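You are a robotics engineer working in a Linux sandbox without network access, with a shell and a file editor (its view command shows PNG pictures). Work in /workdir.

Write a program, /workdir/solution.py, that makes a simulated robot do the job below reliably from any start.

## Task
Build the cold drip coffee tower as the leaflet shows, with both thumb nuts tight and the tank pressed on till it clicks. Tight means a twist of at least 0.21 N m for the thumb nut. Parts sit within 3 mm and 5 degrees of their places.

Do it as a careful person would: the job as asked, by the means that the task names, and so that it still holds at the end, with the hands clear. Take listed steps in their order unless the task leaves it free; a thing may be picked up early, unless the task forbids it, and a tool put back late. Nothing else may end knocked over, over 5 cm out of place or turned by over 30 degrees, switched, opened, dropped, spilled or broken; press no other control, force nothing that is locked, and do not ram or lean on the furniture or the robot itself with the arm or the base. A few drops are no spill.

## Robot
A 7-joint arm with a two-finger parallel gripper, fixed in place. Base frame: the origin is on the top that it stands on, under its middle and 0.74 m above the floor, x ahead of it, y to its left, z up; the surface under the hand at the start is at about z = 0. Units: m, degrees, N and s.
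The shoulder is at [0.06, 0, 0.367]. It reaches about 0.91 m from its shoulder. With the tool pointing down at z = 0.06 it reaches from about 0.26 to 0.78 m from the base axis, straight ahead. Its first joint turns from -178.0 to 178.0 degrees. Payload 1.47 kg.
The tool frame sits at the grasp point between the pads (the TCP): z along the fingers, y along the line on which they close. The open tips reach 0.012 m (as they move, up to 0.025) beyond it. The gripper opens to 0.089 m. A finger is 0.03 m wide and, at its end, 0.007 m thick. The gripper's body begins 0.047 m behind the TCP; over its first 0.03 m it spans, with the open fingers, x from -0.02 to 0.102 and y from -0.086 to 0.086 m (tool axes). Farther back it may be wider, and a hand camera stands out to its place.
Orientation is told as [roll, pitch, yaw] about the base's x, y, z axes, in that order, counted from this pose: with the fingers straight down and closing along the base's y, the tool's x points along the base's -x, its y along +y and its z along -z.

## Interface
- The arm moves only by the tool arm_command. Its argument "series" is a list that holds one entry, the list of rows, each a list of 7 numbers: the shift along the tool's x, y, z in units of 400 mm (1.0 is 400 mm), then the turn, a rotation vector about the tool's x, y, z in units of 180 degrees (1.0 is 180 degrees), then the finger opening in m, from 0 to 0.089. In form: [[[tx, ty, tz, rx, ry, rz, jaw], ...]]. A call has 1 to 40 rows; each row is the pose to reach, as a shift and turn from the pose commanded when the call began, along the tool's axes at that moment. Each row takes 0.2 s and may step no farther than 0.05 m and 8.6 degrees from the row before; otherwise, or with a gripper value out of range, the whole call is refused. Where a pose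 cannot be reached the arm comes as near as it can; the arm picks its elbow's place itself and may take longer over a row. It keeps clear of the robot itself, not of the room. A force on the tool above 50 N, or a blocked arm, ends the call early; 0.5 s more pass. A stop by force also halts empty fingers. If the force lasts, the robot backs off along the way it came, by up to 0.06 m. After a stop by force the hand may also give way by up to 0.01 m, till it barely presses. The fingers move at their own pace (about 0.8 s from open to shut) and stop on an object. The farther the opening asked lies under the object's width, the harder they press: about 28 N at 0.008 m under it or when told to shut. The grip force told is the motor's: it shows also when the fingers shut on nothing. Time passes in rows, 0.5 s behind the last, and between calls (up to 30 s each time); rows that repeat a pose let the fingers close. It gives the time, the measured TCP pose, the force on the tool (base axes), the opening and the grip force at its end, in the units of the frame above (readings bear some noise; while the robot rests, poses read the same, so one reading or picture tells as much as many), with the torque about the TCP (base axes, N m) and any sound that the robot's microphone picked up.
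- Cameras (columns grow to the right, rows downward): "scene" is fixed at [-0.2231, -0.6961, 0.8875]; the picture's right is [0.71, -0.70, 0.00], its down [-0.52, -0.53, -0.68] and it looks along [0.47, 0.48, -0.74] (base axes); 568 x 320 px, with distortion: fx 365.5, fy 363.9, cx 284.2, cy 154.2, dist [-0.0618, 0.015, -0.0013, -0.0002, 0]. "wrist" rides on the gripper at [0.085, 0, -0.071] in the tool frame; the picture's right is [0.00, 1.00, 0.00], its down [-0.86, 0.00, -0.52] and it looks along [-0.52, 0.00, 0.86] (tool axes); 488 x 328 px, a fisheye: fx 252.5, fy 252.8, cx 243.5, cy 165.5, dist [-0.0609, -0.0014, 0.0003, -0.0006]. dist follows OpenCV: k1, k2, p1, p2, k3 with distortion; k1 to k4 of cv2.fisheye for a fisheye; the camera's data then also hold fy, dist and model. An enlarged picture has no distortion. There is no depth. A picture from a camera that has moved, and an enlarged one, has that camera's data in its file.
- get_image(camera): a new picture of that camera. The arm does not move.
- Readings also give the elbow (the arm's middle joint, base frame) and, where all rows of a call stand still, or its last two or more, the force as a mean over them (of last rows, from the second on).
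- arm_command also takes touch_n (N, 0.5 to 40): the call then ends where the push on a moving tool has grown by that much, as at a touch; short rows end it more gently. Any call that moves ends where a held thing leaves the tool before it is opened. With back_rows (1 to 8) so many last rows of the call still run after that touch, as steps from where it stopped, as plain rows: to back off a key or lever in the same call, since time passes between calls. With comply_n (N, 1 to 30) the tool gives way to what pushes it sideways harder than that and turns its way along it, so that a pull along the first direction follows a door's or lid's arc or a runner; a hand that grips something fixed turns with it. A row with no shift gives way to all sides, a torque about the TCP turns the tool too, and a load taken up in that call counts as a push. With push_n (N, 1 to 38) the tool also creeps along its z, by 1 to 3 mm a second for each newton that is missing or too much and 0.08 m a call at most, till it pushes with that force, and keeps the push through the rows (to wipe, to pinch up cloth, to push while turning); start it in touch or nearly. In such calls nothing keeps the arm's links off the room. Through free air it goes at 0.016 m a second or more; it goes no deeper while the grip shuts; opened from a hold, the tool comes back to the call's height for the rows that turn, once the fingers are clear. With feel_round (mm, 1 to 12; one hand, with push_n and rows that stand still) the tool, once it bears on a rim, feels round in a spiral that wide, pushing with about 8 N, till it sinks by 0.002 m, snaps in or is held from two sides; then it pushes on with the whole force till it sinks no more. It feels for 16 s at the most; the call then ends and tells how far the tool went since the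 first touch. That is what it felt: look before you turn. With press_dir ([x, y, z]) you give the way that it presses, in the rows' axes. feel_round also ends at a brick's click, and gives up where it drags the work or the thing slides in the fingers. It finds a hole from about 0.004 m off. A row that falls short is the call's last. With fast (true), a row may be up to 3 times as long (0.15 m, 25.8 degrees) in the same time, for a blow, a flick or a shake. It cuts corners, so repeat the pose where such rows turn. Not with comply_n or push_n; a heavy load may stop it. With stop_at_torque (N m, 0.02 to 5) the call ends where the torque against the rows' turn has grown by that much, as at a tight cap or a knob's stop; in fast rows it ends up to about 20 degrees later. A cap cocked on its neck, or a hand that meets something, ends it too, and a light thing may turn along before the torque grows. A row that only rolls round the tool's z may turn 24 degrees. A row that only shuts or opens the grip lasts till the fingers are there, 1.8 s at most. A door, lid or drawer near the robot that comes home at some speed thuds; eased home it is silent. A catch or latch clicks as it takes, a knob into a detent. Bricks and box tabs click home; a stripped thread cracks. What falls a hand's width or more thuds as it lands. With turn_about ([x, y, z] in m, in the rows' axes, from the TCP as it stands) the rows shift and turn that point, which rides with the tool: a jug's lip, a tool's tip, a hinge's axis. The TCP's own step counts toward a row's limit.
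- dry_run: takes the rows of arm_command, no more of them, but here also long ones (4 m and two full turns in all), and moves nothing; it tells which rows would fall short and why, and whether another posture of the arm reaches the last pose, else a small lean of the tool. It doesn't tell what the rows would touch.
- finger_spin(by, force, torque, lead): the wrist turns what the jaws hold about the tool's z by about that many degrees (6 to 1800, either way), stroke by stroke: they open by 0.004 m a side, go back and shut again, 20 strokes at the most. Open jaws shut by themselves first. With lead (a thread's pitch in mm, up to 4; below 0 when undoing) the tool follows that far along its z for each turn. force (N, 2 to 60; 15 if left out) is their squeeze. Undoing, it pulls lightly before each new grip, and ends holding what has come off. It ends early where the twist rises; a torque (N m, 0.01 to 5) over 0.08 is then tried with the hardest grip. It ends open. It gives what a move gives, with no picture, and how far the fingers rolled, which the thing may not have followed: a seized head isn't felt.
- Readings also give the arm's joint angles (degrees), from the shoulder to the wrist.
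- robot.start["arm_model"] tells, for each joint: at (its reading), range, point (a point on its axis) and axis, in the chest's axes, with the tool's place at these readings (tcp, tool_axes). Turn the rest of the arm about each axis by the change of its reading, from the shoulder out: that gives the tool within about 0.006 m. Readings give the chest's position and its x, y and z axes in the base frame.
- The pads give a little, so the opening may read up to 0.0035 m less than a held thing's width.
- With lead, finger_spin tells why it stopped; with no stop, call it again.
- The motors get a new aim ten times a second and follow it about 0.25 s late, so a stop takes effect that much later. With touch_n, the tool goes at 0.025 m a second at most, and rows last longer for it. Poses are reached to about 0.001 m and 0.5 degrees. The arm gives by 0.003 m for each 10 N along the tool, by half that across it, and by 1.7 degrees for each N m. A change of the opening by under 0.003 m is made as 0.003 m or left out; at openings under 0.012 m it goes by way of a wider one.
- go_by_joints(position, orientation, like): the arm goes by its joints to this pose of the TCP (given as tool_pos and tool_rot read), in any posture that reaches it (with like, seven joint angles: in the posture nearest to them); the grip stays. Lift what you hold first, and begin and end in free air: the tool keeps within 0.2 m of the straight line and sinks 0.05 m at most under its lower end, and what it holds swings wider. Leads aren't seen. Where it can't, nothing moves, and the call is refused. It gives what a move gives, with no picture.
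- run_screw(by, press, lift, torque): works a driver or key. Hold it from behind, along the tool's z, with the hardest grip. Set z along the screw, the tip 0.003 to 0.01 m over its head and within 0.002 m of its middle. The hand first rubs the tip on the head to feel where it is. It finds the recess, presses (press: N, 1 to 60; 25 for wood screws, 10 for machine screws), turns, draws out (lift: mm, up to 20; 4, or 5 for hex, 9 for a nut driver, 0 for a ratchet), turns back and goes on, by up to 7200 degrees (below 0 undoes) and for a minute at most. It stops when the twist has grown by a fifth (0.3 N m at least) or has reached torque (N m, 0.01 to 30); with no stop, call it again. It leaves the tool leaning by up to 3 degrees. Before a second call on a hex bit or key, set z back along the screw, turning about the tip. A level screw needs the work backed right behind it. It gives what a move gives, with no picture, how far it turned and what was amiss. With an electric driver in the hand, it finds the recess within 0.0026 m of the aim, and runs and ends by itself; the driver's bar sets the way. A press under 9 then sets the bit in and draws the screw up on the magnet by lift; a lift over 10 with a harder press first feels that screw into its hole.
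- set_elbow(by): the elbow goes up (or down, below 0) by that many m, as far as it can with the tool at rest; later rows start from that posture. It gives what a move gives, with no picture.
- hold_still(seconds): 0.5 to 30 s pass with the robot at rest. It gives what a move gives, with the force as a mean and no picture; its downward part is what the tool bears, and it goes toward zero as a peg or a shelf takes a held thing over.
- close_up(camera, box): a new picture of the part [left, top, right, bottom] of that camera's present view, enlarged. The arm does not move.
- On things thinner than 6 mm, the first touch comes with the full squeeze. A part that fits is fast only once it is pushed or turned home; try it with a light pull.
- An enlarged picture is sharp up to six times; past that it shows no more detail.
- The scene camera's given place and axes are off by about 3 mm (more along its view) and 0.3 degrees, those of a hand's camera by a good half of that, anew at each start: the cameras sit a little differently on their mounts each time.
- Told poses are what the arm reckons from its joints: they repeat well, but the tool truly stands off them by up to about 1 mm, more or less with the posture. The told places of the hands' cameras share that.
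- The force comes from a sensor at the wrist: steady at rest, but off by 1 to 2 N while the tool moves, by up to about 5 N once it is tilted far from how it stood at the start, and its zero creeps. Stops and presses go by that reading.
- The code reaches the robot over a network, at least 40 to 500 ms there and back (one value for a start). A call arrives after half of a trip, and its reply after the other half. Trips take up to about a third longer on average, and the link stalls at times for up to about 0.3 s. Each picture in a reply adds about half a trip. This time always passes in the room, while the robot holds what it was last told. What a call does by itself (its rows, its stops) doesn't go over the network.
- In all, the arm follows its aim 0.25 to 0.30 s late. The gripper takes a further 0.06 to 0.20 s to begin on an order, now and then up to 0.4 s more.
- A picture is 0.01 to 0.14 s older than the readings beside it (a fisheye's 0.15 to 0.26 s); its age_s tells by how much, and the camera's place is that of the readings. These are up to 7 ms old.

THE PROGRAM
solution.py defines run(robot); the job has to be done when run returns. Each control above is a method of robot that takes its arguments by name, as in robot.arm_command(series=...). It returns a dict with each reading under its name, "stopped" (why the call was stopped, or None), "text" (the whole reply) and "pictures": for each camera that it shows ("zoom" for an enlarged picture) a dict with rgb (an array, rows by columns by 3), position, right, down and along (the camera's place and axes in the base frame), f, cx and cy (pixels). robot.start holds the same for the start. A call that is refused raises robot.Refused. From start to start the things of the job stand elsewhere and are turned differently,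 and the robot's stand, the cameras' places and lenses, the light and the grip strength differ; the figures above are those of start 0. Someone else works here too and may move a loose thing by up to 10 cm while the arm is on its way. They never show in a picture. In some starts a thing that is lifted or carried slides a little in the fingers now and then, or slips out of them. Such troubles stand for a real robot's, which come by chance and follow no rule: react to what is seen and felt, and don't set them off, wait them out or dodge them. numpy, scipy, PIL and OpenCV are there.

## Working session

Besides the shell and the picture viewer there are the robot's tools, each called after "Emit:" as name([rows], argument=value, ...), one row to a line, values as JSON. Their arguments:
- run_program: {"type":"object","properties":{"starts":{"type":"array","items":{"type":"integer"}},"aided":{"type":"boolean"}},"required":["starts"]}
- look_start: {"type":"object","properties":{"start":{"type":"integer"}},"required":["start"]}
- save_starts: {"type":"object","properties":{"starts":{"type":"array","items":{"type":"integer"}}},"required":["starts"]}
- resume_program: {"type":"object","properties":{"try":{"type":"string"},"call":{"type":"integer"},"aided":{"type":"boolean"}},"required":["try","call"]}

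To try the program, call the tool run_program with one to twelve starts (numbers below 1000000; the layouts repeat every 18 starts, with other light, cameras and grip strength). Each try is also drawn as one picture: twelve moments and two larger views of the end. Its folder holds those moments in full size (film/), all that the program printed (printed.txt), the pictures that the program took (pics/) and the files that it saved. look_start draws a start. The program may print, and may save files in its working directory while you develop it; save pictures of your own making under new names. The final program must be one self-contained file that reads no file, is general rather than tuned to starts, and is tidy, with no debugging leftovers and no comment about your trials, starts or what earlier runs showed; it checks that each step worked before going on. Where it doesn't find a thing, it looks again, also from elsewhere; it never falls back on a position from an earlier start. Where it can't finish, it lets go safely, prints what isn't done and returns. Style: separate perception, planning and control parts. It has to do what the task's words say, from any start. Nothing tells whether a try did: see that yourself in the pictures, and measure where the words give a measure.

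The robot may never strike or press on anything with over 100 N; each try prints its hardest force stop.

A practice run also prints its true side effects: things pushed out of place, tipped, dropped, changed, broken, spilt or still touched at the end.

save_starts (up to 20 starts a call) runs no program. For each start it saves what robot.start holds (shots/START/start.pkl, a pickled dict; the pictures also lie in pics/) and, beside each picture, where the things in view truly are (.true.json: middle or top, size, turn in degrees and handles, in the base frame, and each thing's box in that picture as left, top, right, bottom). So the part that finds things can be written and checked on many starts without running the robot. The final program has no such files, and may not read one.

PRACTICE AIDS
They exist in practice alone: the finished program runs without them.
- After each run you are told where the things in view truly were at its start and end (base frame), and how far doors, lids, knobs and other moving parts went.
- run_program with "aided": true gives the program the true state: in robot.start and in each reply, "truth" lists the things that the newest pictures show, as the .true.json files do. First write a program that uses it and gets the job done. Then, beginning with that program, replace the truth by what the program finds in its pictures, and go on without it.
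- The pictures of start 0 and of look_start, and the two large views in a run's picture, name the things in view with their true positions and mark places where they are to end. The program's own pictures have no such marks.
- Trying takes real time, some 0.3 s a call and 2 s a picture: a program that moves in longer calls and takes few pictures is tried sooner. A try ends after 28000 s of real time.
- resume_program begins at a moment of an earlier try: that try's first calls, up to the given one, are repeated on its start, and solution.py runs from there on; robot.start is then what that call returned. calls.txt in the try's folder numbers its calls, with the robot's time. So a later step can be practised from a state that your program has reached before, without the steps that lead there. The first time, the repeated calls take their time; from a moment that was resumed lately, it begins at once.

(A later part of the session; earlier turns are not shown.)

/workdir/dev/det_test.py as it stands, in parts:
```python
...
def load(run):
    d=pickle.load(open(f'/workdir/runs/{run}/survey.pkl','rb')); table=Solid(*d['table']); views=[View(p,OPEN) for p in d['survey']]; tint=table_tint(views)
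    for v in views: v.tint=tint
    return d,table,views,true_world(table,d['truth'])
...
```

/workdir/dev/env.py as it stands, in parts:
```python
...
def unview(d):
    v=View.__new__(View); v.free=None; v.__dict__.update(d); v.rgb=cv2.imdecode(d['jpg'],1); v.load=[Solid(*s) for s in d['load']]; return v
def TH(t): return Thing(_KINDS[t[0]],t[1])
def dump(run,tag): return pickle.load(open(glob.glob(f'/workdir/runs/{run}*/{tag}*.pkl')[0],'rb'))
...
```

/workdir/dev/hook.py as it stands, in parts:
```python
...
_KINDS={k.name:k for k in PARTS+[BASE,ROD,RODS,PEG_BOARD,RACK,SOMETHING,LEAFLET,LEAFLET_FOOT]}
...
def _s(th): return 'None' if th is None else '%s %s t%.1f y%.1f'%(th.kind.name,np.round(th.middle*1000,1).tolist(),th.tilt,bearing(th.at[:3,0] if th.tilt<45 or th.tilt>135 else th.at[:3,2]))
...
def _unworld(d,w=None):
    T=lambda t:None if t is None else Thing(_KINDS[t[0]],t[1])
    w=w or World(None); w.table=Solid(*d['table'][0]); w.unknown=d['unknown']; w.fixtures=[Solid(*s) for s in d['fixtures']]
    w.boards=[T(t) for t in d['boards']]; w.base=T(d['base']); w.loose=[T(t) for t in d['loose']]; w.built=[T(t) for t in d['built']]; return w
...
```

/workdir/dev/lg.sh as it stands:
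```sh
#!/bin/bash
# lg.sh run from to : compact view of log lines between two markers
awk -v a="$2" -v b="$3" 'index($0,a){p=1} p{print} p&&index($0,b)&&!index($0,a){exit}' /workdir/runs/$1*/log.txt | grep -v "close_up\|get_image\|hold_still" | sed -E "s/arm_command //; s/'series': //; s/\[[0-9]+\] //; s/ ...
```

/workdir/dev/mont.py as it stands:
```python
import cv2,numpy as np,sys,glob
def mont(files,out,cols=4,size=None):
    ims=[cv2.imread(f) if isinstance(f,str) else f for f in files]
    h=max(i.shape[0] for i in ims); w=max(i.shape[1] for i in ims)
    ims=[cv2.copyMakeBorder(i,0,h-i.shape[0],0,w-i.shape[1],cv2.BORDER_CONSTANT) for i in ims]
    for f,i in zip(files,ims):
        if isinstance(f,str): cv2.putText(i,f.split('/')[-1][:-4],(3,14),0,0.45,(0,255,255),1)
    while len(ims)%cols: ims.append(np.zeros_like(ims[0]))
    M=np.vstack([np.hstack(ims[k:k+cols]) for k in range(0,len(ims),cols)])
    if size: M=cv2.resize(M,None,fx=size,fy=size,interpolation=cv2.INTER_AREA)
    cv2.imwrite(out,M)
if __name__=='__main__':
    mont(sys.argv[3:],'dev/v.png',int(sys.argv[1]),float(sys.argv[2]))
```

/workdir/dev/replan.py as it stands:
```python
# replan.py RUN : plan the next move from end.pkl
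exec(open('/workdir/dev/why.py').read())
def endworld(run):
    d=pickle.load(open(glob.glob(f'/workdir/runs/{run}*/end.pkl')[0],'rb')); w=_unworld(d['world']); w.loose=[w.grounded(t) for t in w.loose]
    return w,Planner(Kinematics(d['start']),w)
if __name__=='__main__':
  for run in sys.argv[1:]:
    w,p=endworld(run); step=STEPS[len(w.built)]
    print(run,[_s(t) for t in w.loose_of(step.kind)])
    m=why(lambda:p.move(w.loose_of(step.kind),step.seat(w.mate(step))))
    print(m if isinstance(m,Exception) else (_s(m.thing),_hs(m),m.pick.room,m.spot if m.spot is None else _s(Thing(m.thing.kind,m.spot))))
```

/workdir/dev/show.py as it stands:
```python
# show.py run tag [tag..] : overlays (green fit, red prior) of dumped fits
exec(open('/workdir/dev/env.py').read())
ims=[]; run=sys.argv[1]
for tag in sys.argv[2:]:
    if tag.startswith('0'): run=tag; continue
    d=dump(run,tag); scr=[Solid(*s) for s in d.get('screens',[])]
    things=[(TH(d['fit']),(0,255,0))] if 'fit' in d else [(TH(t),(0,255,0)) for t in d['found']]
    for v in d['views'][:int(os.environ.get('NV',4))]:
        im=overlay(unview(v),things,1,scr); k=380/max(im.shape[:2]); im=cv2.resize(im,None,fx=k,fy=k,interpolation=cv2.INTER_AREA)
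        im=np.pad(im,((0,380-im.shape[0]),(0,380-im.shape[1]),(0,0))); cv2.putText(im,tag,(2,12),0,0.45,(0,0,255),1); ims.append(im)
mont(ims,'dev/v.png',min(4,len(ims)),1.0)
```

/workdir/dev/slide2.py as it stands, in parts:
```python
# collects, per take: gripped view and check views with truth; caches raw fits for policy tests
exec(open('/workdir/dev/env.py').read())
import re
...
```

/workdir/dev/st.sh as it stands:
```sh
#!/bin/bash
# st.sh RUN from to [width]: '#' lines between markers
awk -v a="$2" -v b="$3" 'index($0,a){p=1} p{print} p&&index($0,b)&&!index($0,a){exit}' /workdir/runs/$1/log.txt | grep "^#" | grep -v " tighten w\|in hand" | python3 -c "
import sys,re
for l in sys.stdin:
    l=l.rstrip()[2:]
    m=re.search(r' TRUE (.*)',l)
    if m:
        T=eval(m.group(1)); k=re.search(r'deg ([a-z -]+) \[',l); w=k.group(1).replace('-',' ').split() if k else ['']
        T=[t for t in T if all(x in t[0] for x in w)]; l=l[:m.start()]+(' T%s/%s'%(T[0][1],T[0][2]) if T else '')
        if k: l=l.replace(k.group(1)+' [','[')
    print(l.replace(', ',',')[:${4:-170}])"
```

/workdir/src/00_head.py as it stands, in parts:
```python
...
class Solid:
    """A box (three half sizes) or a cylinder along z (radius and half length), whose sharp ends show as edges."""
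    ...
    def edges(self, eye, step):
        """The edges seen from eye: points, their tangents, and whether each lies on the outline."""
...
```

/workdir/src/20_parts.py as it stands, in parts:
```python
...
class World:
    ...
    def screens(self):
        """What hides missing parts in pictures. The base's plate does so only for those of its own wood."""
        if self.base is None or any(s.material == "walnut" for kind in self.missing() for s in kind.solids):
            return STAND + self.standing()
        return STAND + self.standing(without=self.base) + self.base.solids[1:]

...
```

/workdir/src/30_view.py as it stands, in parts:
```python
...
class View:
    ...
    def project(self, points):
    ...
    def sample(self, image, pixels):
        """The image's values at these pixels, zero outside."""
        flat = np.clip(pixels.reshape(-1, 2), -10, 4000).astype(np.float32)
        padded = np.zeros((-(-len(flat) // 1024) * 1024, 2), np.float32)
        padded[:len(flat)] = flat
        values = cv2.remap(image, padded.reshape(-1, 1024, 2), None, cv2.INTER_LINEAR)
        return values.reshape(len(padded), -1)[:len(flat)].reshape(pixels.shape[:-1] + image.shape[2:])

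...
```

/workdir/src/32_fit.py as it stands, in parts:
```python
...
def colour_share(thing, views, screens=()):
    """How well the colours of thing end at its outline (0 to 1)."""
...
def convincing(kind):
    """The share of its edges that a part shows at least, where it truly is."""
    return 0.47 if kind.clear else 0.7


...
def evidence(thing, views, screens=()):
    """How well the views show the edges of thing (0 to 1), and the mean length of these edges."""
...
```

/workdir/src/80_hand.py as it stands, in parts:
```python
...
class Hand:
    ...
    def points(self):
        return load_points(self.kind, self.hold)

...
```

```bash
cd /workdir && dev/lg.sh 023_start111 "DRAG" "END" 210 | head -24; dev/st.sh 023_start111 "STEP 0" "END" 130 | grep "move\|RECOVER\|DRAG\|FORCED"
```

```text
# DRAG [-0.039  -0.0225  0.    ]
301 {'1 rows->[0,0,0,0,0,0,18]'} 562.0 [0.5606,0.2999,0.1482] [0.1,0.3,-149.1] [0,0.5,0.2] [-0.07,0,0] 0.0184 0.1 mean force: [0.21,0.63,0.14]
302 go_by_joints {} 565.5 [0.5047,0.022,0.2689] [-0.3,15,-177.3] [0.1,0.2,0.8] [-0.02,0.03,-0.02] 0.0184 0.1 
303 go_by_joints {} 570.3 [0.4672,0.0174,0.1678] [0,-0.2,29.9] [0.1,0.3,0.5] [-0.04,0,-0.01] 0.0184 0.1 
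# d072 _sight w1.31 ev0.83 len0.27 d [0.3,0.6,-1.3] 0.1deg long sleeve [467.6,18.5,9.1] t90.0 y87.9  T[0.467,0.019,0.01],90)]
306 {'2 rows->[-0.6,0.4,80,-0,0,-0.1,18]','touch_n': 5} 576.0 [0.4677,0.0188,0.0871] [0.1,-0.1,29.9] [-0.3,0.2,0.2] [-0.01,-0.03,0] 0.0184 0.0 
307 {'1 rows->[-0,-0,22,0,0,0,18]','touch_n': 5} 577.6 [0.4675,0.0192,0.0654] [0.1,-0.1,29.9] [0,0.5,0.7] [-0.05,0,0] 0.0184 0.0 
# d073 _sight w1.38 ev0.90 len0.25 d [0.3,0.7,-1.8] 0.1deg long sleeve [467.7,18.6,8.6] t90.0 y88.0  T[0.467,0.019,0.01],90)]
310 {'7 rows->[-0.1,0.1,18,-0,-0,-0.1,18]','touch_n': 5} 581.7 [0.468,0.0185,0.0473] [0,-0.1,29.9] [0.4,0.6,0.5] [-0.07,0.06,0.01] 0.0184 0.1 
311 {'1 rows->[0,0,0,0,0,0,0]'} 583.1 [0.4678,0.0186,0.0472] [0.1,-0.1,29.9] [0.4,0.7,0.4] [-0.08,0.06,0.01] 0.0 20.2 mean force: [0.36,0.61,0.4]
312 {'5 rows->[0,-0,7,0,0,0,0]','touch_n': 3} 584.7 [0.4675,0.0187,0.0438] [0.1,-0.1,29.9] [-0.1,0.4,1] [-0.03,-0.01,0] 0.0 20.2 stopped in row 5: TOUCH
313 {'10 rows->[45,0.1,-0,0,0,0,0]','touch_n': 12} 587.4 [0.4293,-0.0041,0.0439] [0,-0.2,29.9] [0.1,0.4,0.7] [-0.05,0,0] 0.0 20.3 
314 {'4 rows->[-0,0,-123.3,0,0,0,0]'} 589.0 [0.4286,-0.0038,0.1668] [0,-0.2,29.9] [0.4,0.4,0.5] [-0.05,0.04,0] 0.0 20.2 
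315 {'1 rows->[0,0,0,0,0,0,89]'} 590.7 [0.4287,-0.0039,0.1667] [0.1,-0.1,29.9] [0.5,0.5,0.3] [-0.06,0.07,0] 0.0888 0.1 mean force: [0.31,0.4,0.46]
316 go_by_joints {} 592.9 [0.428,-0.0609,0.3298] [-0.1,15,89.5] [0.2,0,0.5] [0.01,0.03,-0.01] 0.0888 0.1 
319 go_by_joints {} 597.4 [0.4859,-0.0045,0.3292] [0.3,15.1,179.5] [-0.2,0,0.2] [0.02,-0.04,0] 0.0888 0.1 
322 go_by_joints {} 602.0 [0.4292,0.0533,0.3297] [0.1,15,-90.6] [0.6,0.2,0.1] [-0.02,0.09,0.02] 0.0888 0.1 
# guess 0.8s 2 False long sleeve [467.5,18.8,10.3] t90.0 y87.5; drip valve [421.2,-108.6,19.9] t0.0 y0.0 d074
325 go_by_joints {} 607.7 [0.4532,-0.1181,0.2696] [0,14.8,163.1] [0.1,-0.1,0.5] [0.02,0.02,0.01] 0.0888 0.1 
# d075 identify 1.9s [421,-109,20] drip valve [419.9,-108.8,19] t0.0 y-0.0 ev0.00
# d076 identify 2.4s [467,19,10] long sleeve [467.1,17.9,9.7] t90.0 y87.9 ev0.00
# move 6.2s long sleeve [467.1,17.9,10.4] t90.0 y87.9 hold F0/0 room 8.9 spot None
# DRAG [-0.039  -0.0225  0.    ]
329 {'1 rows->[0,0,0,0,0,-0,18]'} 621.8 [0.4532,-0.118,0.2694] [0,14.8,163.2] [0.1,0,0.7] [0.01,0.03,0] 0.0179 0.0 mean force: [0.01,-0.05,0.55]
move 0.7s long sleeve [433.1,246.3,62.5] t0.0 y0.0 hold 0 room 24.5 spot None
FORCED DROP long sleeve [558.0,-46.0,394.1] t45.0 y148.7
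RECOVER Trouble forced drop
move 0.3s long sleeve [433.5,316.5,62.5] t0.0 y0.0 hold 0 room 48.0 spot None
move 6.3s short sleeve [455.0,61.8,37.5] t0.0 y0.0 hold 0 room 18.6 spot short sleeve [560.0,300.0,37.5] t0.0 y121.0
RECOVER Astray the short sleeve is not where it was
move 25.5s short sleeve [403.8,47.1,10.4] t90.0 y8.9 hold F21/15 room 2.8 spot short sleeve [280.0,-500.0,10.4] t90.0 y-66.3
move 6.6s thumb nut [404.5,22.2,7.5] t0.0 y0.0 hold 0 room 28.1 spot thumb nut [560.0,300.0,7.5] t0.0 y121.0
RECOVER Trouble the arm was stopped: stopped in row 1: the held thing left the tool; the commanded pose is now the measured one
move 7.1s thumb nut [402.6,31.1,7.5] t0.0 y-0.0 hold 0 room 19.3 spot thumb nut [560.0,300.0,7.5] t0.0 y121.0
move 6.4s long sleeve [467.4,17.8,10.4] t90.0 y87.8 hold F0/0 room 8.7 spot None
DRAG [-0.039  -0.0225  0.    ]
move 6.2s long sleeve [467.1,17.9,10.4] t90.0 y87.9 hold F0/0 room 8.9 spot None
DRAG [-0.039  -0.0225  0.    ]
move 7.1s long sleeve [466.9,17.4,10.4] t90.0 y87.9 hold F0/0 room 9.1 spot None
DRAG [-0.039  -0.0225  0.    ]
move 6.3s long sleeve [466.8,16.9,10.4] t90.0 y87.9 hold F0/0 room 9.2 spot None
DRAG [-0.039  -0.0225  0.    ]
move 6.3s long sleeve [466.7,17.2,10.4] t90.0 y87.9 hold F0/0 room 9.3 spot None
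DRAG [-0.039  -0.0225  0.    ]
move 6.0s long sleeve [466.5,17.0,10.4] t90.0 y87.9 hold F0/0 room 9.4 spot None
DRAG [-0.039  -0.0225  0.    ]
move 6.5s long sleeve [466.4,16.5,10.4] t90.0 y87.9 hold F0/0 room 9.5 spot None
DRAG [-0.039  -0.0225  0.    ]
move 6.4s long sleeve [466.1,16.7,10.4] t90.0 y87.9 hold F0/0 room 9.8 spot None
DRAG [-0.039  -0.0225  0.    ]
```

```bash
cd /workdir && export OMP_NUM_THREADS=1 OPENBLAS_NUM_THREADS=1 && cat /tmp/t5.py; cat dev/why.py; sed -n 1,75p src/10_robot.py
```

```text
exec(open('/workdir/dev/replan.py').read().split("if __name__=='__main__':\n  for run")[0])
ims=[]
for r in ('023_start111','023_start115'):
    w,p=endworld(r); t=w.loose_of(LONG_SLEEVE)[0]; ims.append(topview(w,c=t.middle[:2],half=0.25,S=450,title=r))
cv2.imwrite('/workdir/dev/v.png',np.hstack(ims))
exec(open('/workdir/dev/plan_test.py').read().split("if __name__")[0])
import collections
WHY=collections.Counter()
def _prof(frame,event,arg):
    if event=='return' and frame.f_code.co_name in('way','follow','passable','posture'):
        bad=arg is None or arg is False or isinstance(arg,np.bool_) and not arg
        WHY[(frame.f_code.co_name,frame.f_lineno,'bad' if bad else 'ok')]+=1
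def why(fn):
    WHY.clear(); sys.setprofile(_prof)
    try: r=fn()
    except Trouble as e: r=e
    sys.setprofile(None); L=open('/workdir/src/50_plan.py').read().split('\n')
    for k,n in sorted(WHY.items()): print('  ',k,n,L[k[1]-2].strip()[:90] if k[2]=='bad' else '')
    return r
def upto(i,n):
    s,w=world_of(i)
    for step in STEPS[:n]:
        c=[t for t in w.loose if t.kind is step.kind]
        if c: w.loose.remove(c[0])
        w.built.append(Thing(step.kind,step.seat(w.mate(step))))
    return w,Planner(Kinematics(s),w)

# ======================================================================================
# Models: the robot
# ======================================================================================

OPEN = 0.089
SHOULDER = np.array([0.06, 0.0, 0.367])
CAMERA = pose((0.085, 0.0, -0.071), np.column_stack([Y, (-0.8566, 0, -0.5159), (-0.5159, 0, 0.8566)]))
CAMERA_TILT = 31.06
STAND = [box((-0.135, 0.135), (-0.135, 0.215), (0.068, 0.1)), cylinder(0.125, (0.0, 0.07)),
         cylinder(0.064, (0.1, 0.3), 0.06)]
POLE = [cylinder(0.032, (0.1, 1.0), -0.095, 0.175), box((-0.15, 0.02), (0.1, 0.25), (0.78, 1.0))]


def finger_reach(opening):
    """How far the finger tips stand beyond the TCP; they advance as the hand shuts."""
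    return np.sqrt(0.0547 ** 2 - (0.035 - (OPEN - opening) / 2) ** 2) - 0.030


def finger_solids(opening):
    tip, face = finger_reach(opening), opening / 2
    knuckle = np.interp(opening, (0, 0.021, 0.056, OPEN), (0.054, 0.062, 0.075, 0.087))
    rise = np.interp(opening, (0, 0.021, 0.056, OPEN), (-0.040, -0.045, -0.055, -0.069))
    solids = []
    for side in (-1, 1):
        joint = (0, side * (face + 0.011), tip - 0.046)
        elbow = (0, side * (knuckle - 0.006), rise)
        solids += [box((-0.0155, 0.0155), (side * face, side * (face + 0.007)), (tip - 0.040, tip)),
                   box((-0.009, 0.009), (side * face, side * (face + 0.0135)), (tip - 0.040, tip - 0.009)),
                   bar(joint, (0, side * 0.02, -0.064), 0.013, 0.006),
                   bar(joint, elbow, 0.007, 0.008), bar(elbow, (0, side * 0.04, -0.085), 0.007, 0.007)]
    return solids


def palm_solids():
    return [box((-0.023, 0.031), (-0.051, 0.051), (-0.075, -0.047)),
            box((-0.031, 0.035), (-0.051, 0.051), (-0.112, -0.075)),
            box((-0.037, 0.037), (-0.048, 0.048), (-0.152, -0.112)),
            box((-0.057, -0.03), (-0.016, 0.016), (-0.121, -0.082)),
            Solid(pose((0.095, 0, -0.084), turn(Y, -CAMERA_TILT)), (0.0125, 0.013, 0.0125)),
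            Solid(pose((0.06, 0, -0.106), turn(Y, -CAMERA_TILT)), (0.031, 0.005, 0.005)),
            box((-0.011, 0.011), (-0.053, -0.03), (-0.176, -0.154)), cylinder(0.041, (-0.24, -0.15))]


@lru_cache(maxsize=None)
def finger_points(opening):
    return np.vstack([s.skin(0.005) for s in finger_solids(opening)])


@lru_cache(maxsize=None)
def palm_points():
    return np.vstack([s.skin(0.008) for s in palm_solids()])


def hand_points(opening):
    """Points on the hand's surface, in the tool's frame."""
    return np.vstack([finger_points(round(opening, 3)), palm_points()])


class Kinematics:
    """The arm's joints and links, from the model that the robot tells."""

    # Balls round the links: the joint that carries them, their place in the straight arm, their radius.
    BALLS = [(1, (0.06, 0.105, 0.367), 0.07), (1, (0.06, 0.1, 0.45), 0.065), (1, (0.06, 0.04, 0.51), 0.06),
             (1, (0.06, 0.0, 0.56), 0.056), (2, (0.085, 0.0, 0.62), 0.056), (2, (0.112, -0.015, 0.66), 0.06),
             (3, (0.112, -0.095, 0.66), 0.062), (3, (0.075, -0.09, 0.71), 0.055), (3, (0.04, -0.055, 0.755), 0.054),
             (3, (0.035, 0.0, 0.78), 0.056), (3, (0.035, 0.0, 0.825), 0.052), (4, (0.035, -0.005, 0.87), 0.052),
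             (4, (0.035, -0.04, 0.91), 0.046), (4, (0.035, -0.07, 0.955), 0.042), (4, (0.035, -0.07, 1.0), 0.046),
             (5, (0.035, -0.015, 1.003), 0.048), (5, (0.035, 0.025, 1.003), 0.048), (5, (0.0, 0.0, 1.025), 0.048),
             (5, (-0.041, 0.0, 1.005), 0.046)]

    def __init__(self, start):
        model = start["arm_model"]
        chest = pose(start["chest position"], np.array(start["chest axes"]).T)
        self.range = np.array(model["range"], float) + (4, -4)
```

```bash
cd /workdir && export OMP_NUM_THREADS=1 OPENBLAS_NUM_THREADS=1 && dev/st.sh 023_start110 "STEP 7" "END" 150 | tail -14; python3 dev/show.py 023_start110 $(dev/st.sh 023_start110 "STEP 7" "END" 150 | grep "identify.*short\|_sight w" | tail -4 | cut -d' ' -f1 | tr '\n' ' ')
```

```text
Traceback (most recent call last):
  File "/workdir/dev/show.py", line 11, in <module>
    mont(ims,'dev/v.png',min(4,len(ims)),1.0)
    ~~~~^^^^^^^^^^^^^^^^^^^^^^^^^^^^^^^^^^^^^
  File "/workdir/dev/mont.py", line 4, in mont
    h=max(i.shape[0] for i in ims); w=max(i.shape[1] for i in ims)
ValueError: max() iterable argument is empty
```

View /workdir/dev/v.png

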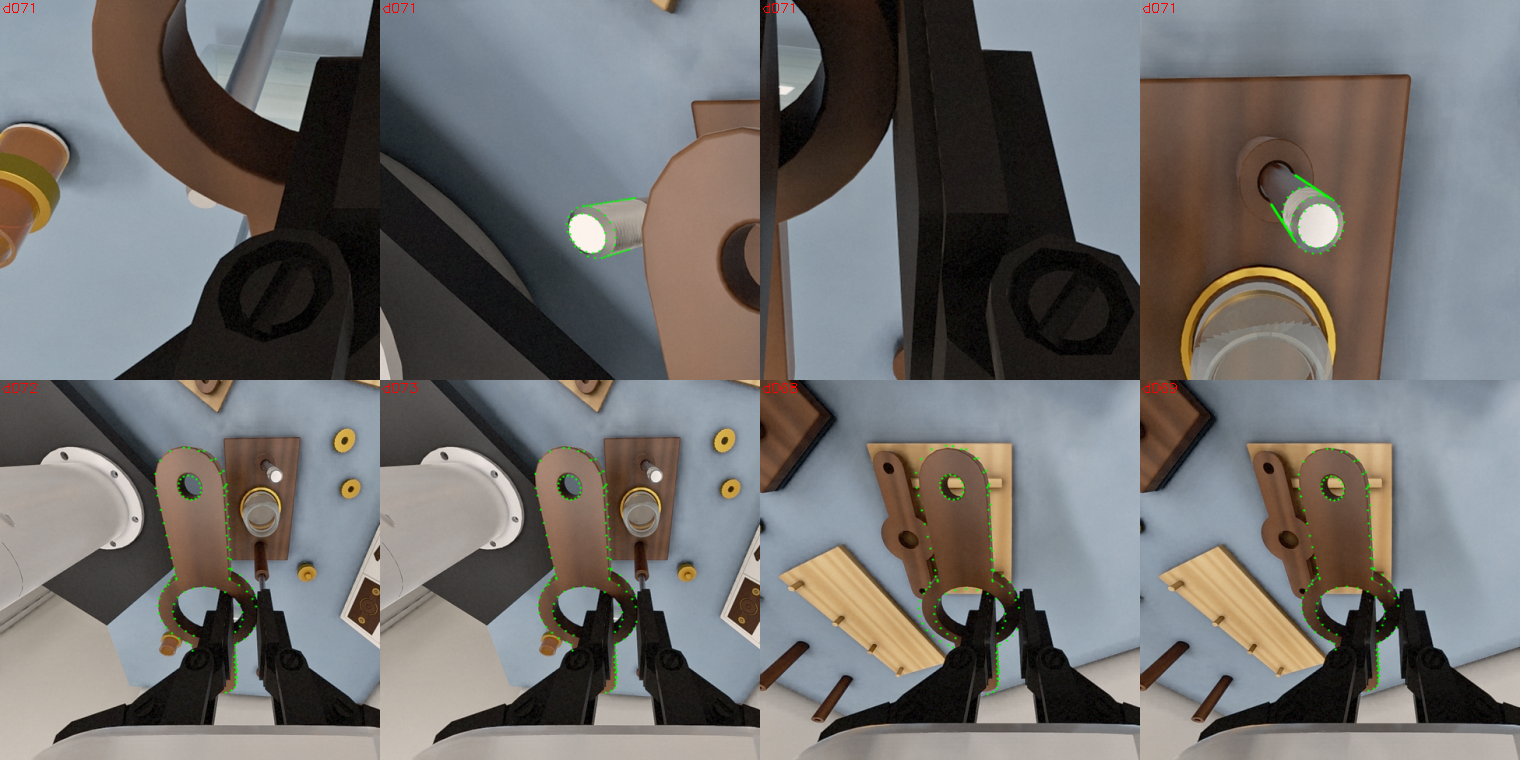

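```bash
cd /workdir && export OMP_NUM_THREADS=1 OPENBLAS_NUM_THREADS=1 && dev/st.sh 023_start110 "STEP 6" "END" 140 | grep "identify.*short\|_sight \|move\|FORCED" | head -24; dev/st.sh 023_start110 "STEP 6" "END" 140 | grep "identify.*short\|_sight " | tail -3
```

```text
move 0.3s short sleeve [602.8,58.2,47.5] t0.0 y0.0 hold 0 room 60.0 spot None
d106 _sight w1.29 ev1.00 len0.27 d [1.2,-0.7,1.2] 0.0deg [603.9,57.5,48.7] t0.0 y180.0  T[0.602,0.059,0.048]/0
d107 _sight w1.35 ev0.98 len0.27 d [1.0,-0.5,1.5] 0.0deg [603.8,57.7,49.0] t0.0 y-180.0  T[0.602,0.059,0.048]/0
FORCED DROP short sleeve [234.0,-169.7,310.2] t0.4 y156.7
d124 identify 2.0s [532.0,-144.0,10.0] short sleeve [549.4,-112.4,37.5] t0.0 y-0.0 ev0.00
move 0.3s short sleeve [549.4,-112.4,37.5] t0.0 y-0.0 hold 0 room 20.0 spot None
d125 _sight w0.80 ev0.77 len0.25 d [2.5,0.9,-0.1] 0.0deg short sleeve [552.0,-111.6,37.4] t0.0 y165.0
d126 _sight w0.71 ev0.68 len0.25 d [2.3,1.0,-0.4] 0.0deg short sleeve [551.8,-111.4,37.1] t0.0 y165.0
d127 _sight REJECT ev0.55 len0.26 d [0.0,0.0,0.0] 0.0deg [549.4,-112.4,37.5] t0.0 y165.0  T[0.543,-0.12,0.021]/107
d129 identify 2.6s [547.0,-122.0,10.0] short sleeve [541.1,-121.0,10.4] t90.0 y62.7 ev0.00; long sleeve [580.5,-111.0,52.5] t0.0 y0.0 ev0.00
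d130 identify 2.1s [585.0,-118.0,11.0] short sleeve [590.2,-125.0,10.3] t90.0 y132.1 ev0.00
move 25.2s short sleeve [541.1,-121.0,10.4] t90.0 y62.7 hold F0/0 room 9.2 spot None
d131 _sight w1.22 ev0.80 len0.25 d [0.5,-0.6,-0.1] 1.7deg [541.6,-121.5,10.3] t90.0 y61.0  T[0.543,-0.12,0.021]/107
d132 _sight w1.14 ev0.80 len0.22 d [-0.4,-2.6,0.8] 1.7deg [540.7,-123.6,11.2] t90.0 y61.0  T[0.543,-0.12,0.021]/107
d134 identify 2.7s [545.0,-120.0,10.0] short sleeve [572.2,-105.0,37.6] t0.0 y0.0 ev0.00; long sleeve [584.8,-118.0,10.2] t90.0 y132.4 ev0.0
d135 identify 2.6s [578.0,-112.0,10.0] short sleeve [540.7,-118.1,10.7] t90.0 y70.9 ev0.00
move 0.3s short sleeve [572.2,-105.0,37.5] t0.0 y0.0 hold 0 room 16.1 spot None
d136 _sight w1.07 ev0.84 len0.27 d [0.7,3.4,-0.1] 0.0deg short sleeve [572.9,-101.5,37.4] t0.0 y180.0
d137 _sight w0.95 ev0.77 len0.27 d [-0.3,2.6,0.0] 0.0deg short sleeve [571.8,-102.4,37.5] t0.0 y-180.0
d139 identify 2.6s [544.0,-119.0,10.0] short sleeve [541.1,-118.3,10.8] t90.0 y70.2 ev0.00
d140 identify 2.2s [579.0,-112.0,10.0] short sleeve [590.7,-125.0,10.4] t90.0 y131.8 ev0.00
move 25.0s short sleeve [541.1,-118.3,10.4] t90.0 y70.2 hold F0/0 room 8.9 spot None
d141 _sight w1.28 ev0.91 len0.24 d [0.5,-0.1,0.6] 0.3deg [541.5,-118.4,11.0] t90.0 y69.8  T[0.542,-0.117,0.017]/101
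d142 _sight w1.17 ev0.85 len0.22 d [-0.1,-0.6,-0.4] 1.4deg [541.0,-118.9,10.0] t90.0 y68.8  T[0.542,-0.117,0.017]/101
d182 identify 2.2s [590.0,-115.0,10.0] short sleeve [603.1,-130.8,10.4] t90.0 y129.6 ev0.00
d183 _sight w1.40 ev0.96 len0.21 d [-0.3,1.2,-0.6] 0.4deg [602.8,-129.6,9.8] t90.0 y130.0  T[0.602,-0.129,0.01]/90
d184 _sight w1.39 ev0.96 len0.21 d [-0.3,1.2,-0.0] 0.3deg [602.8,-129.6,10.4] t90.0 y129.8  T[0.602,-0.129,0.01]/90
```

```bash
cd /workdir && export OMP_NUM_THREADS=1 OPENBLAS_NUM_THREADS=1 && python3 dev/show.py 023_start110 d124 d129 d134 d139
```

```text
(no output)
```

View /workdir/dev/v.png

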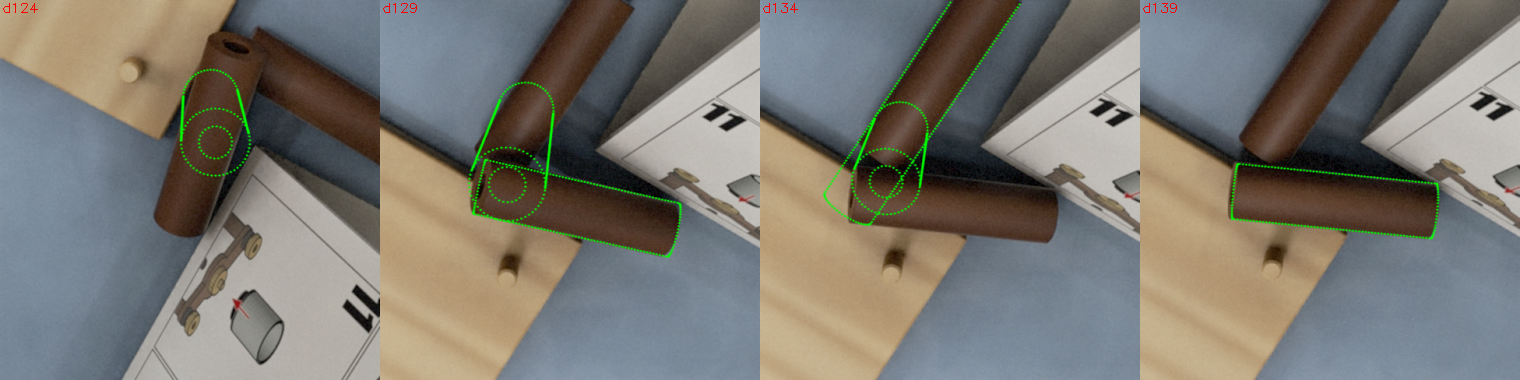

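```bash
cd /workdir && export OMP_NUM_THREADS=1 OPENBLAS_NUM_THREADS=1
cat > /tmp/t7.py <<'EOF'
exec(open('/workdir/dev/env.py').read())
import collections
def grain(view):
    if not hasattr(view,'_g'):
        g=view.rgb.astype(np.float32); fine=cv2.GaussianBlur(g,(0,0),1.0)-cv2.GaussianBlur(g,(0,0),2.0)
        dark=g.mean(2)<np.percentile(g.mean(2),15)
        view._g=1.48*np.median(np.abs(fine)); view._gd=1.48*np.median(np.abs(fine[dark])) if dark.any() else 0
    return view._g
C=[0]
def edge_response(view, edges, offsets):
    distance = np.linalg.norm(edges.points - view.eye, axis=1).mean()
    blur = max(offsets[1] - offsets[0], distance / view.focal[0])
    across = edges.points[:, None] + edges.normals[:, None] * offsets[:, None]
    levels = sum(view.sample(view.levels, view.project(across + edges.tangents[:, None] * blur * k)) for k in (-1.5, -0.5, 0.5, 1.5)) / 4
    sigma = blur / (offsets[1] - offsets[0])
    slope = ndimage.gaussian_filter1d(levels, sigma, axis=1, order=1, mode="nearest") * sigma * 2.5
    strength = np.linalg.norm(slope + 0.8 * (slope - slope.mean(2, keepdims=True)), axis=2)
    crest = strength / (ndimage.maximum_filter1d(strength, 2 * int(2 * sigma + 0.5) + 1, axis=1) + 1e-6)
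    noise = C[0]*grain(view)*np.linalg.norm(np.exp(-np.maximum(levels,1.8)),axis=2)
    return strength ** 2 / (strength ** 2 + 0.07 ** 2+noise**2) * crest ** 4, np.ones(len(strength), bool)
CS=(0,3,5,8)
res=collections.defaultdict(list)
def row(th,vs,scr):
    out=[]
    for c in CS:
        C[0]=c; out.append(evidence(th,vs,scr)[0])
    return out
for run in sorted(glob.glob('runs/023_*'))+sorted(glob.glob('runs/021_*')):
    gs=[]
    for f in sorted(glob.glob(run+'/d*_identify.pkl'))[:16]:
        d=pickle.load(open(f,'rb')); vs=[unview(v) for v in d['views']]; w=_unworld(d['args'][0])
        for t in d['found']: res[t[0]].append(row(TH(t),vs,w.screens()))
        grain(vs[0]); gs.append((vs[0]._g,vs[0]._gd))
    print(run[9:],np.round(np.median(gs,axis=0),2),end='; ')
print()
for k,v in res.items():
    v=np.array(v); print('%-18s'%k,len(v),' | '.join('%.2f %.2f %.2f'%(v[:,i].min(),np.percentile(v[:,i],10),np.median(v[:,i])) for i in range(len(CS))))
for tag in ('d124','d129','d134','d135','d139'):
    d=dump('023_start110',tag); vs=[unview(v) for v in d['views']]; w=_unworld(d['args'][0])
    for t in d['found']: print(tag,_s(TH(t)),np.round(row(TH(t),vs,w.screens()),2),'col %.2f'%colour_share(TH(t),vs,w.screens()))
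EOF
python3 /tmp/t7.py
```

```text
start108 [0.7  0.87]; start109 [0.58 0.72]; start110 [0.73 0.89]; start111 [0.33 0.48]; start113 [0.85 1.03]; start115 [0.32 0.36]; start117 [0.33 0.49]; start119 [0.43 0.58]; start121 [0.31 0.49]; start122 [0.49 0.77]; start123 [0.4  0.62]; start124 [0.46 0.56]; start100 [0.62 0.73]; start101 [0.4  0.52]; start102 [0.49 0.7 ]; start104 [0.35 0.63]; start106 [0.61 0.72]; start107 [0.59 0.78]; start92 [0.36 0.52]; start94 [0.73 0.97]; start95 [0.47 0.58]; start96 [0.4  0.63]; start98 [0.49 0.59]; start99 [0.32 0.47]; 
lid                24 0.70 0.88 0.91 | 0.67 0.88 0.90 | 0.63 0.87 0.90 | 0.58 0.84 0.88
drip valve         24 0.92 0.95 0.96 | 0.92 0.95 0.96 | 0.91 0.93 0.96 | 0.90 0.92 0.95
carafe             24 0.72 0.73 0.77 | 0.71 0.72 0.76 | 0.70 0.71 0.75 | 0.65 0.67 0.72
grounds cup        24 0.92 0.93 0.95 | 0.91 0.93 0.95 | 0.91 0.92 0.94 | 0.90 0.91 0.93
stem filter        24 0.85 0.88 0.92 | 0.85 0.88 0.92 | 0.85 0.88 0.91 | 0.84 0.87 0.90
tank               24 0.61 0.66 0.71 | 0.59 0.65 0.69 | 0.58 0.64 0.68 | 0.54 0.59 0.65
thumb nut          46 0.85 0.95 0.97 | 0.85 0.95 0.97 | 0.85 0.94 0.97 | 0.84 0.92 0.96
small-hole shelf   24 0.89 0.91 0.95 | 0.85 0.89 0.91 | 0.81 0.84 0.89 | 0.76 0.78 0.87
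wide-hole shelf    28 0.48 0.54 0.94 | 0.38 0.48 0.89 | 0.30 0.44 0.87 | 0.23 0.39 0.83
short sleeve       49 0.78 0.94 0.98 | 0.62 0.93 0.98 | 0.54 0.92 0.97 | 0.47 0.89 0.95
long sleeve        49 0.48 0.97 0.99 | 0.44 0.96 0.99 | 0.39 0.96 0.98 | 0.31 0.94 0.97
collar             45 0.93 0.94 0.98 | 0.92 0.93 0.97 | 0.91 0.92 0.97 | 0.85 0.91 0.94
d124 short sleeve [549.4, -112.4, 37.5] t0.0 y-0.0 [0.76 0.58 0.46 0.35] col 0.56
d129 short sleeve [541.1, -121.0, 10.4] t90.0 y62.7 [0.85 0.8  0.75 0.69] col 0.80
d129 long sleeve [580.5, -111.0, 52.5] t0.0 y0.0 [0.73 0.54 0.42 0.31] col 0.63
d134 short sleeve [572.2, -105.0, 37.6] t0.0 y0.0 [0.79 0.58 0.45 0.32] col 0.53
d134 long sleeve [584.8, -118.0, 10.2] t90.0 y132.4 [0.83 0.76 0.7  0.63] col 0.68
d135 short sleeve [540.7, -118.1, 10.7] t90.0 y70.9 [0.87 0.85 0.82 0.77] col 0.88
d139 short sleeve [541.1, -118.3, 10.8] t90.0 y70.2 [0.91 0.85 0.81 0.74] col 0.84
```

```bash
cd /workdir && export OMP_NUM_THREADS=1 OPENBLAS_NUM_THREADS=1 && cat > /tmp/t8.py <<'EOF'
exec(open('/tmp/t7.py').read().split("for run in sorted")[0]); CS=(0,4)
import re
for run in sorted(glob.glob('runs/023_*')):
    for m in re.finditer(r'^# (d\d+) (\S+) w([0-9.]+) ev',open(run+'/log.txt').read(),re.M):
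        if m.group(2) in('_fit_slid',) : continue
        if m.group(2)=='tighten' and int(m.group(1)[1:])%4: continue
        d=dump(run[5:],m.group(1)); vs=[unview(v) for v in d['views']]
        res[(d['fit'][0],m.group(2))].append(row(TH(d['fit']),vs,[Solid(*s) for s in d['screens']]))
for k,v in sorted(res.items()):
    v=np.array(v); th=convincing(_KINDS[k[0]])-0.05
    if np.percentile(v[:,1],10)<th+0.14: print('%-18s %-12s'%k,len(v),' | '.join('%.2f %.2f %.2f'%(v[:,i].min(),np.percentile(v[:,i],10),np.median(v[:,i])) for i in range(len(CS))),'below',(v[:,1]<th).sum())
EOF
timeout 560 python3 /tmp/t8.py
```

```text
collar             _fit_held    68 0.80 0.82 0.98 | 0.37 0.77 0.92 below 2
collar             _gripped     16 0.88 0.95 0.98 | 0.39 0.69 0.80 below 1
grounds cup        _fit_held    35 0.73 0.80 0.90 | 0.72 0.77 0.88 below 0
lid                _fit_held    32 0.72 0.77 0.87 | 0.50 0.67 0.79 below 2
lid                _gripped     8 0.81 0.84 0.87 | 0.68 0.71 0.76 below 0
short sleeve       _gripped     29 0.65 0.83 0.96 | 0.58 0.68 0.92 below 3
short sleeve       _sight       80 0.68 0.83 0.98 | 0.42 0.68 0.96 below 6
wide-hole shelf    _fit_held    42 0.65 0.71 0.87 | 0.54 0.67 0.84 below 3
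wide-hole shelf    _gripped     10 0.67 0.69 0.85 | 0.57 0.63 0.81 below 2
wide-hole shelf    sits_right   9 0.76 0.79 0.87 | 0.75 0.78 0.84 below 0
```

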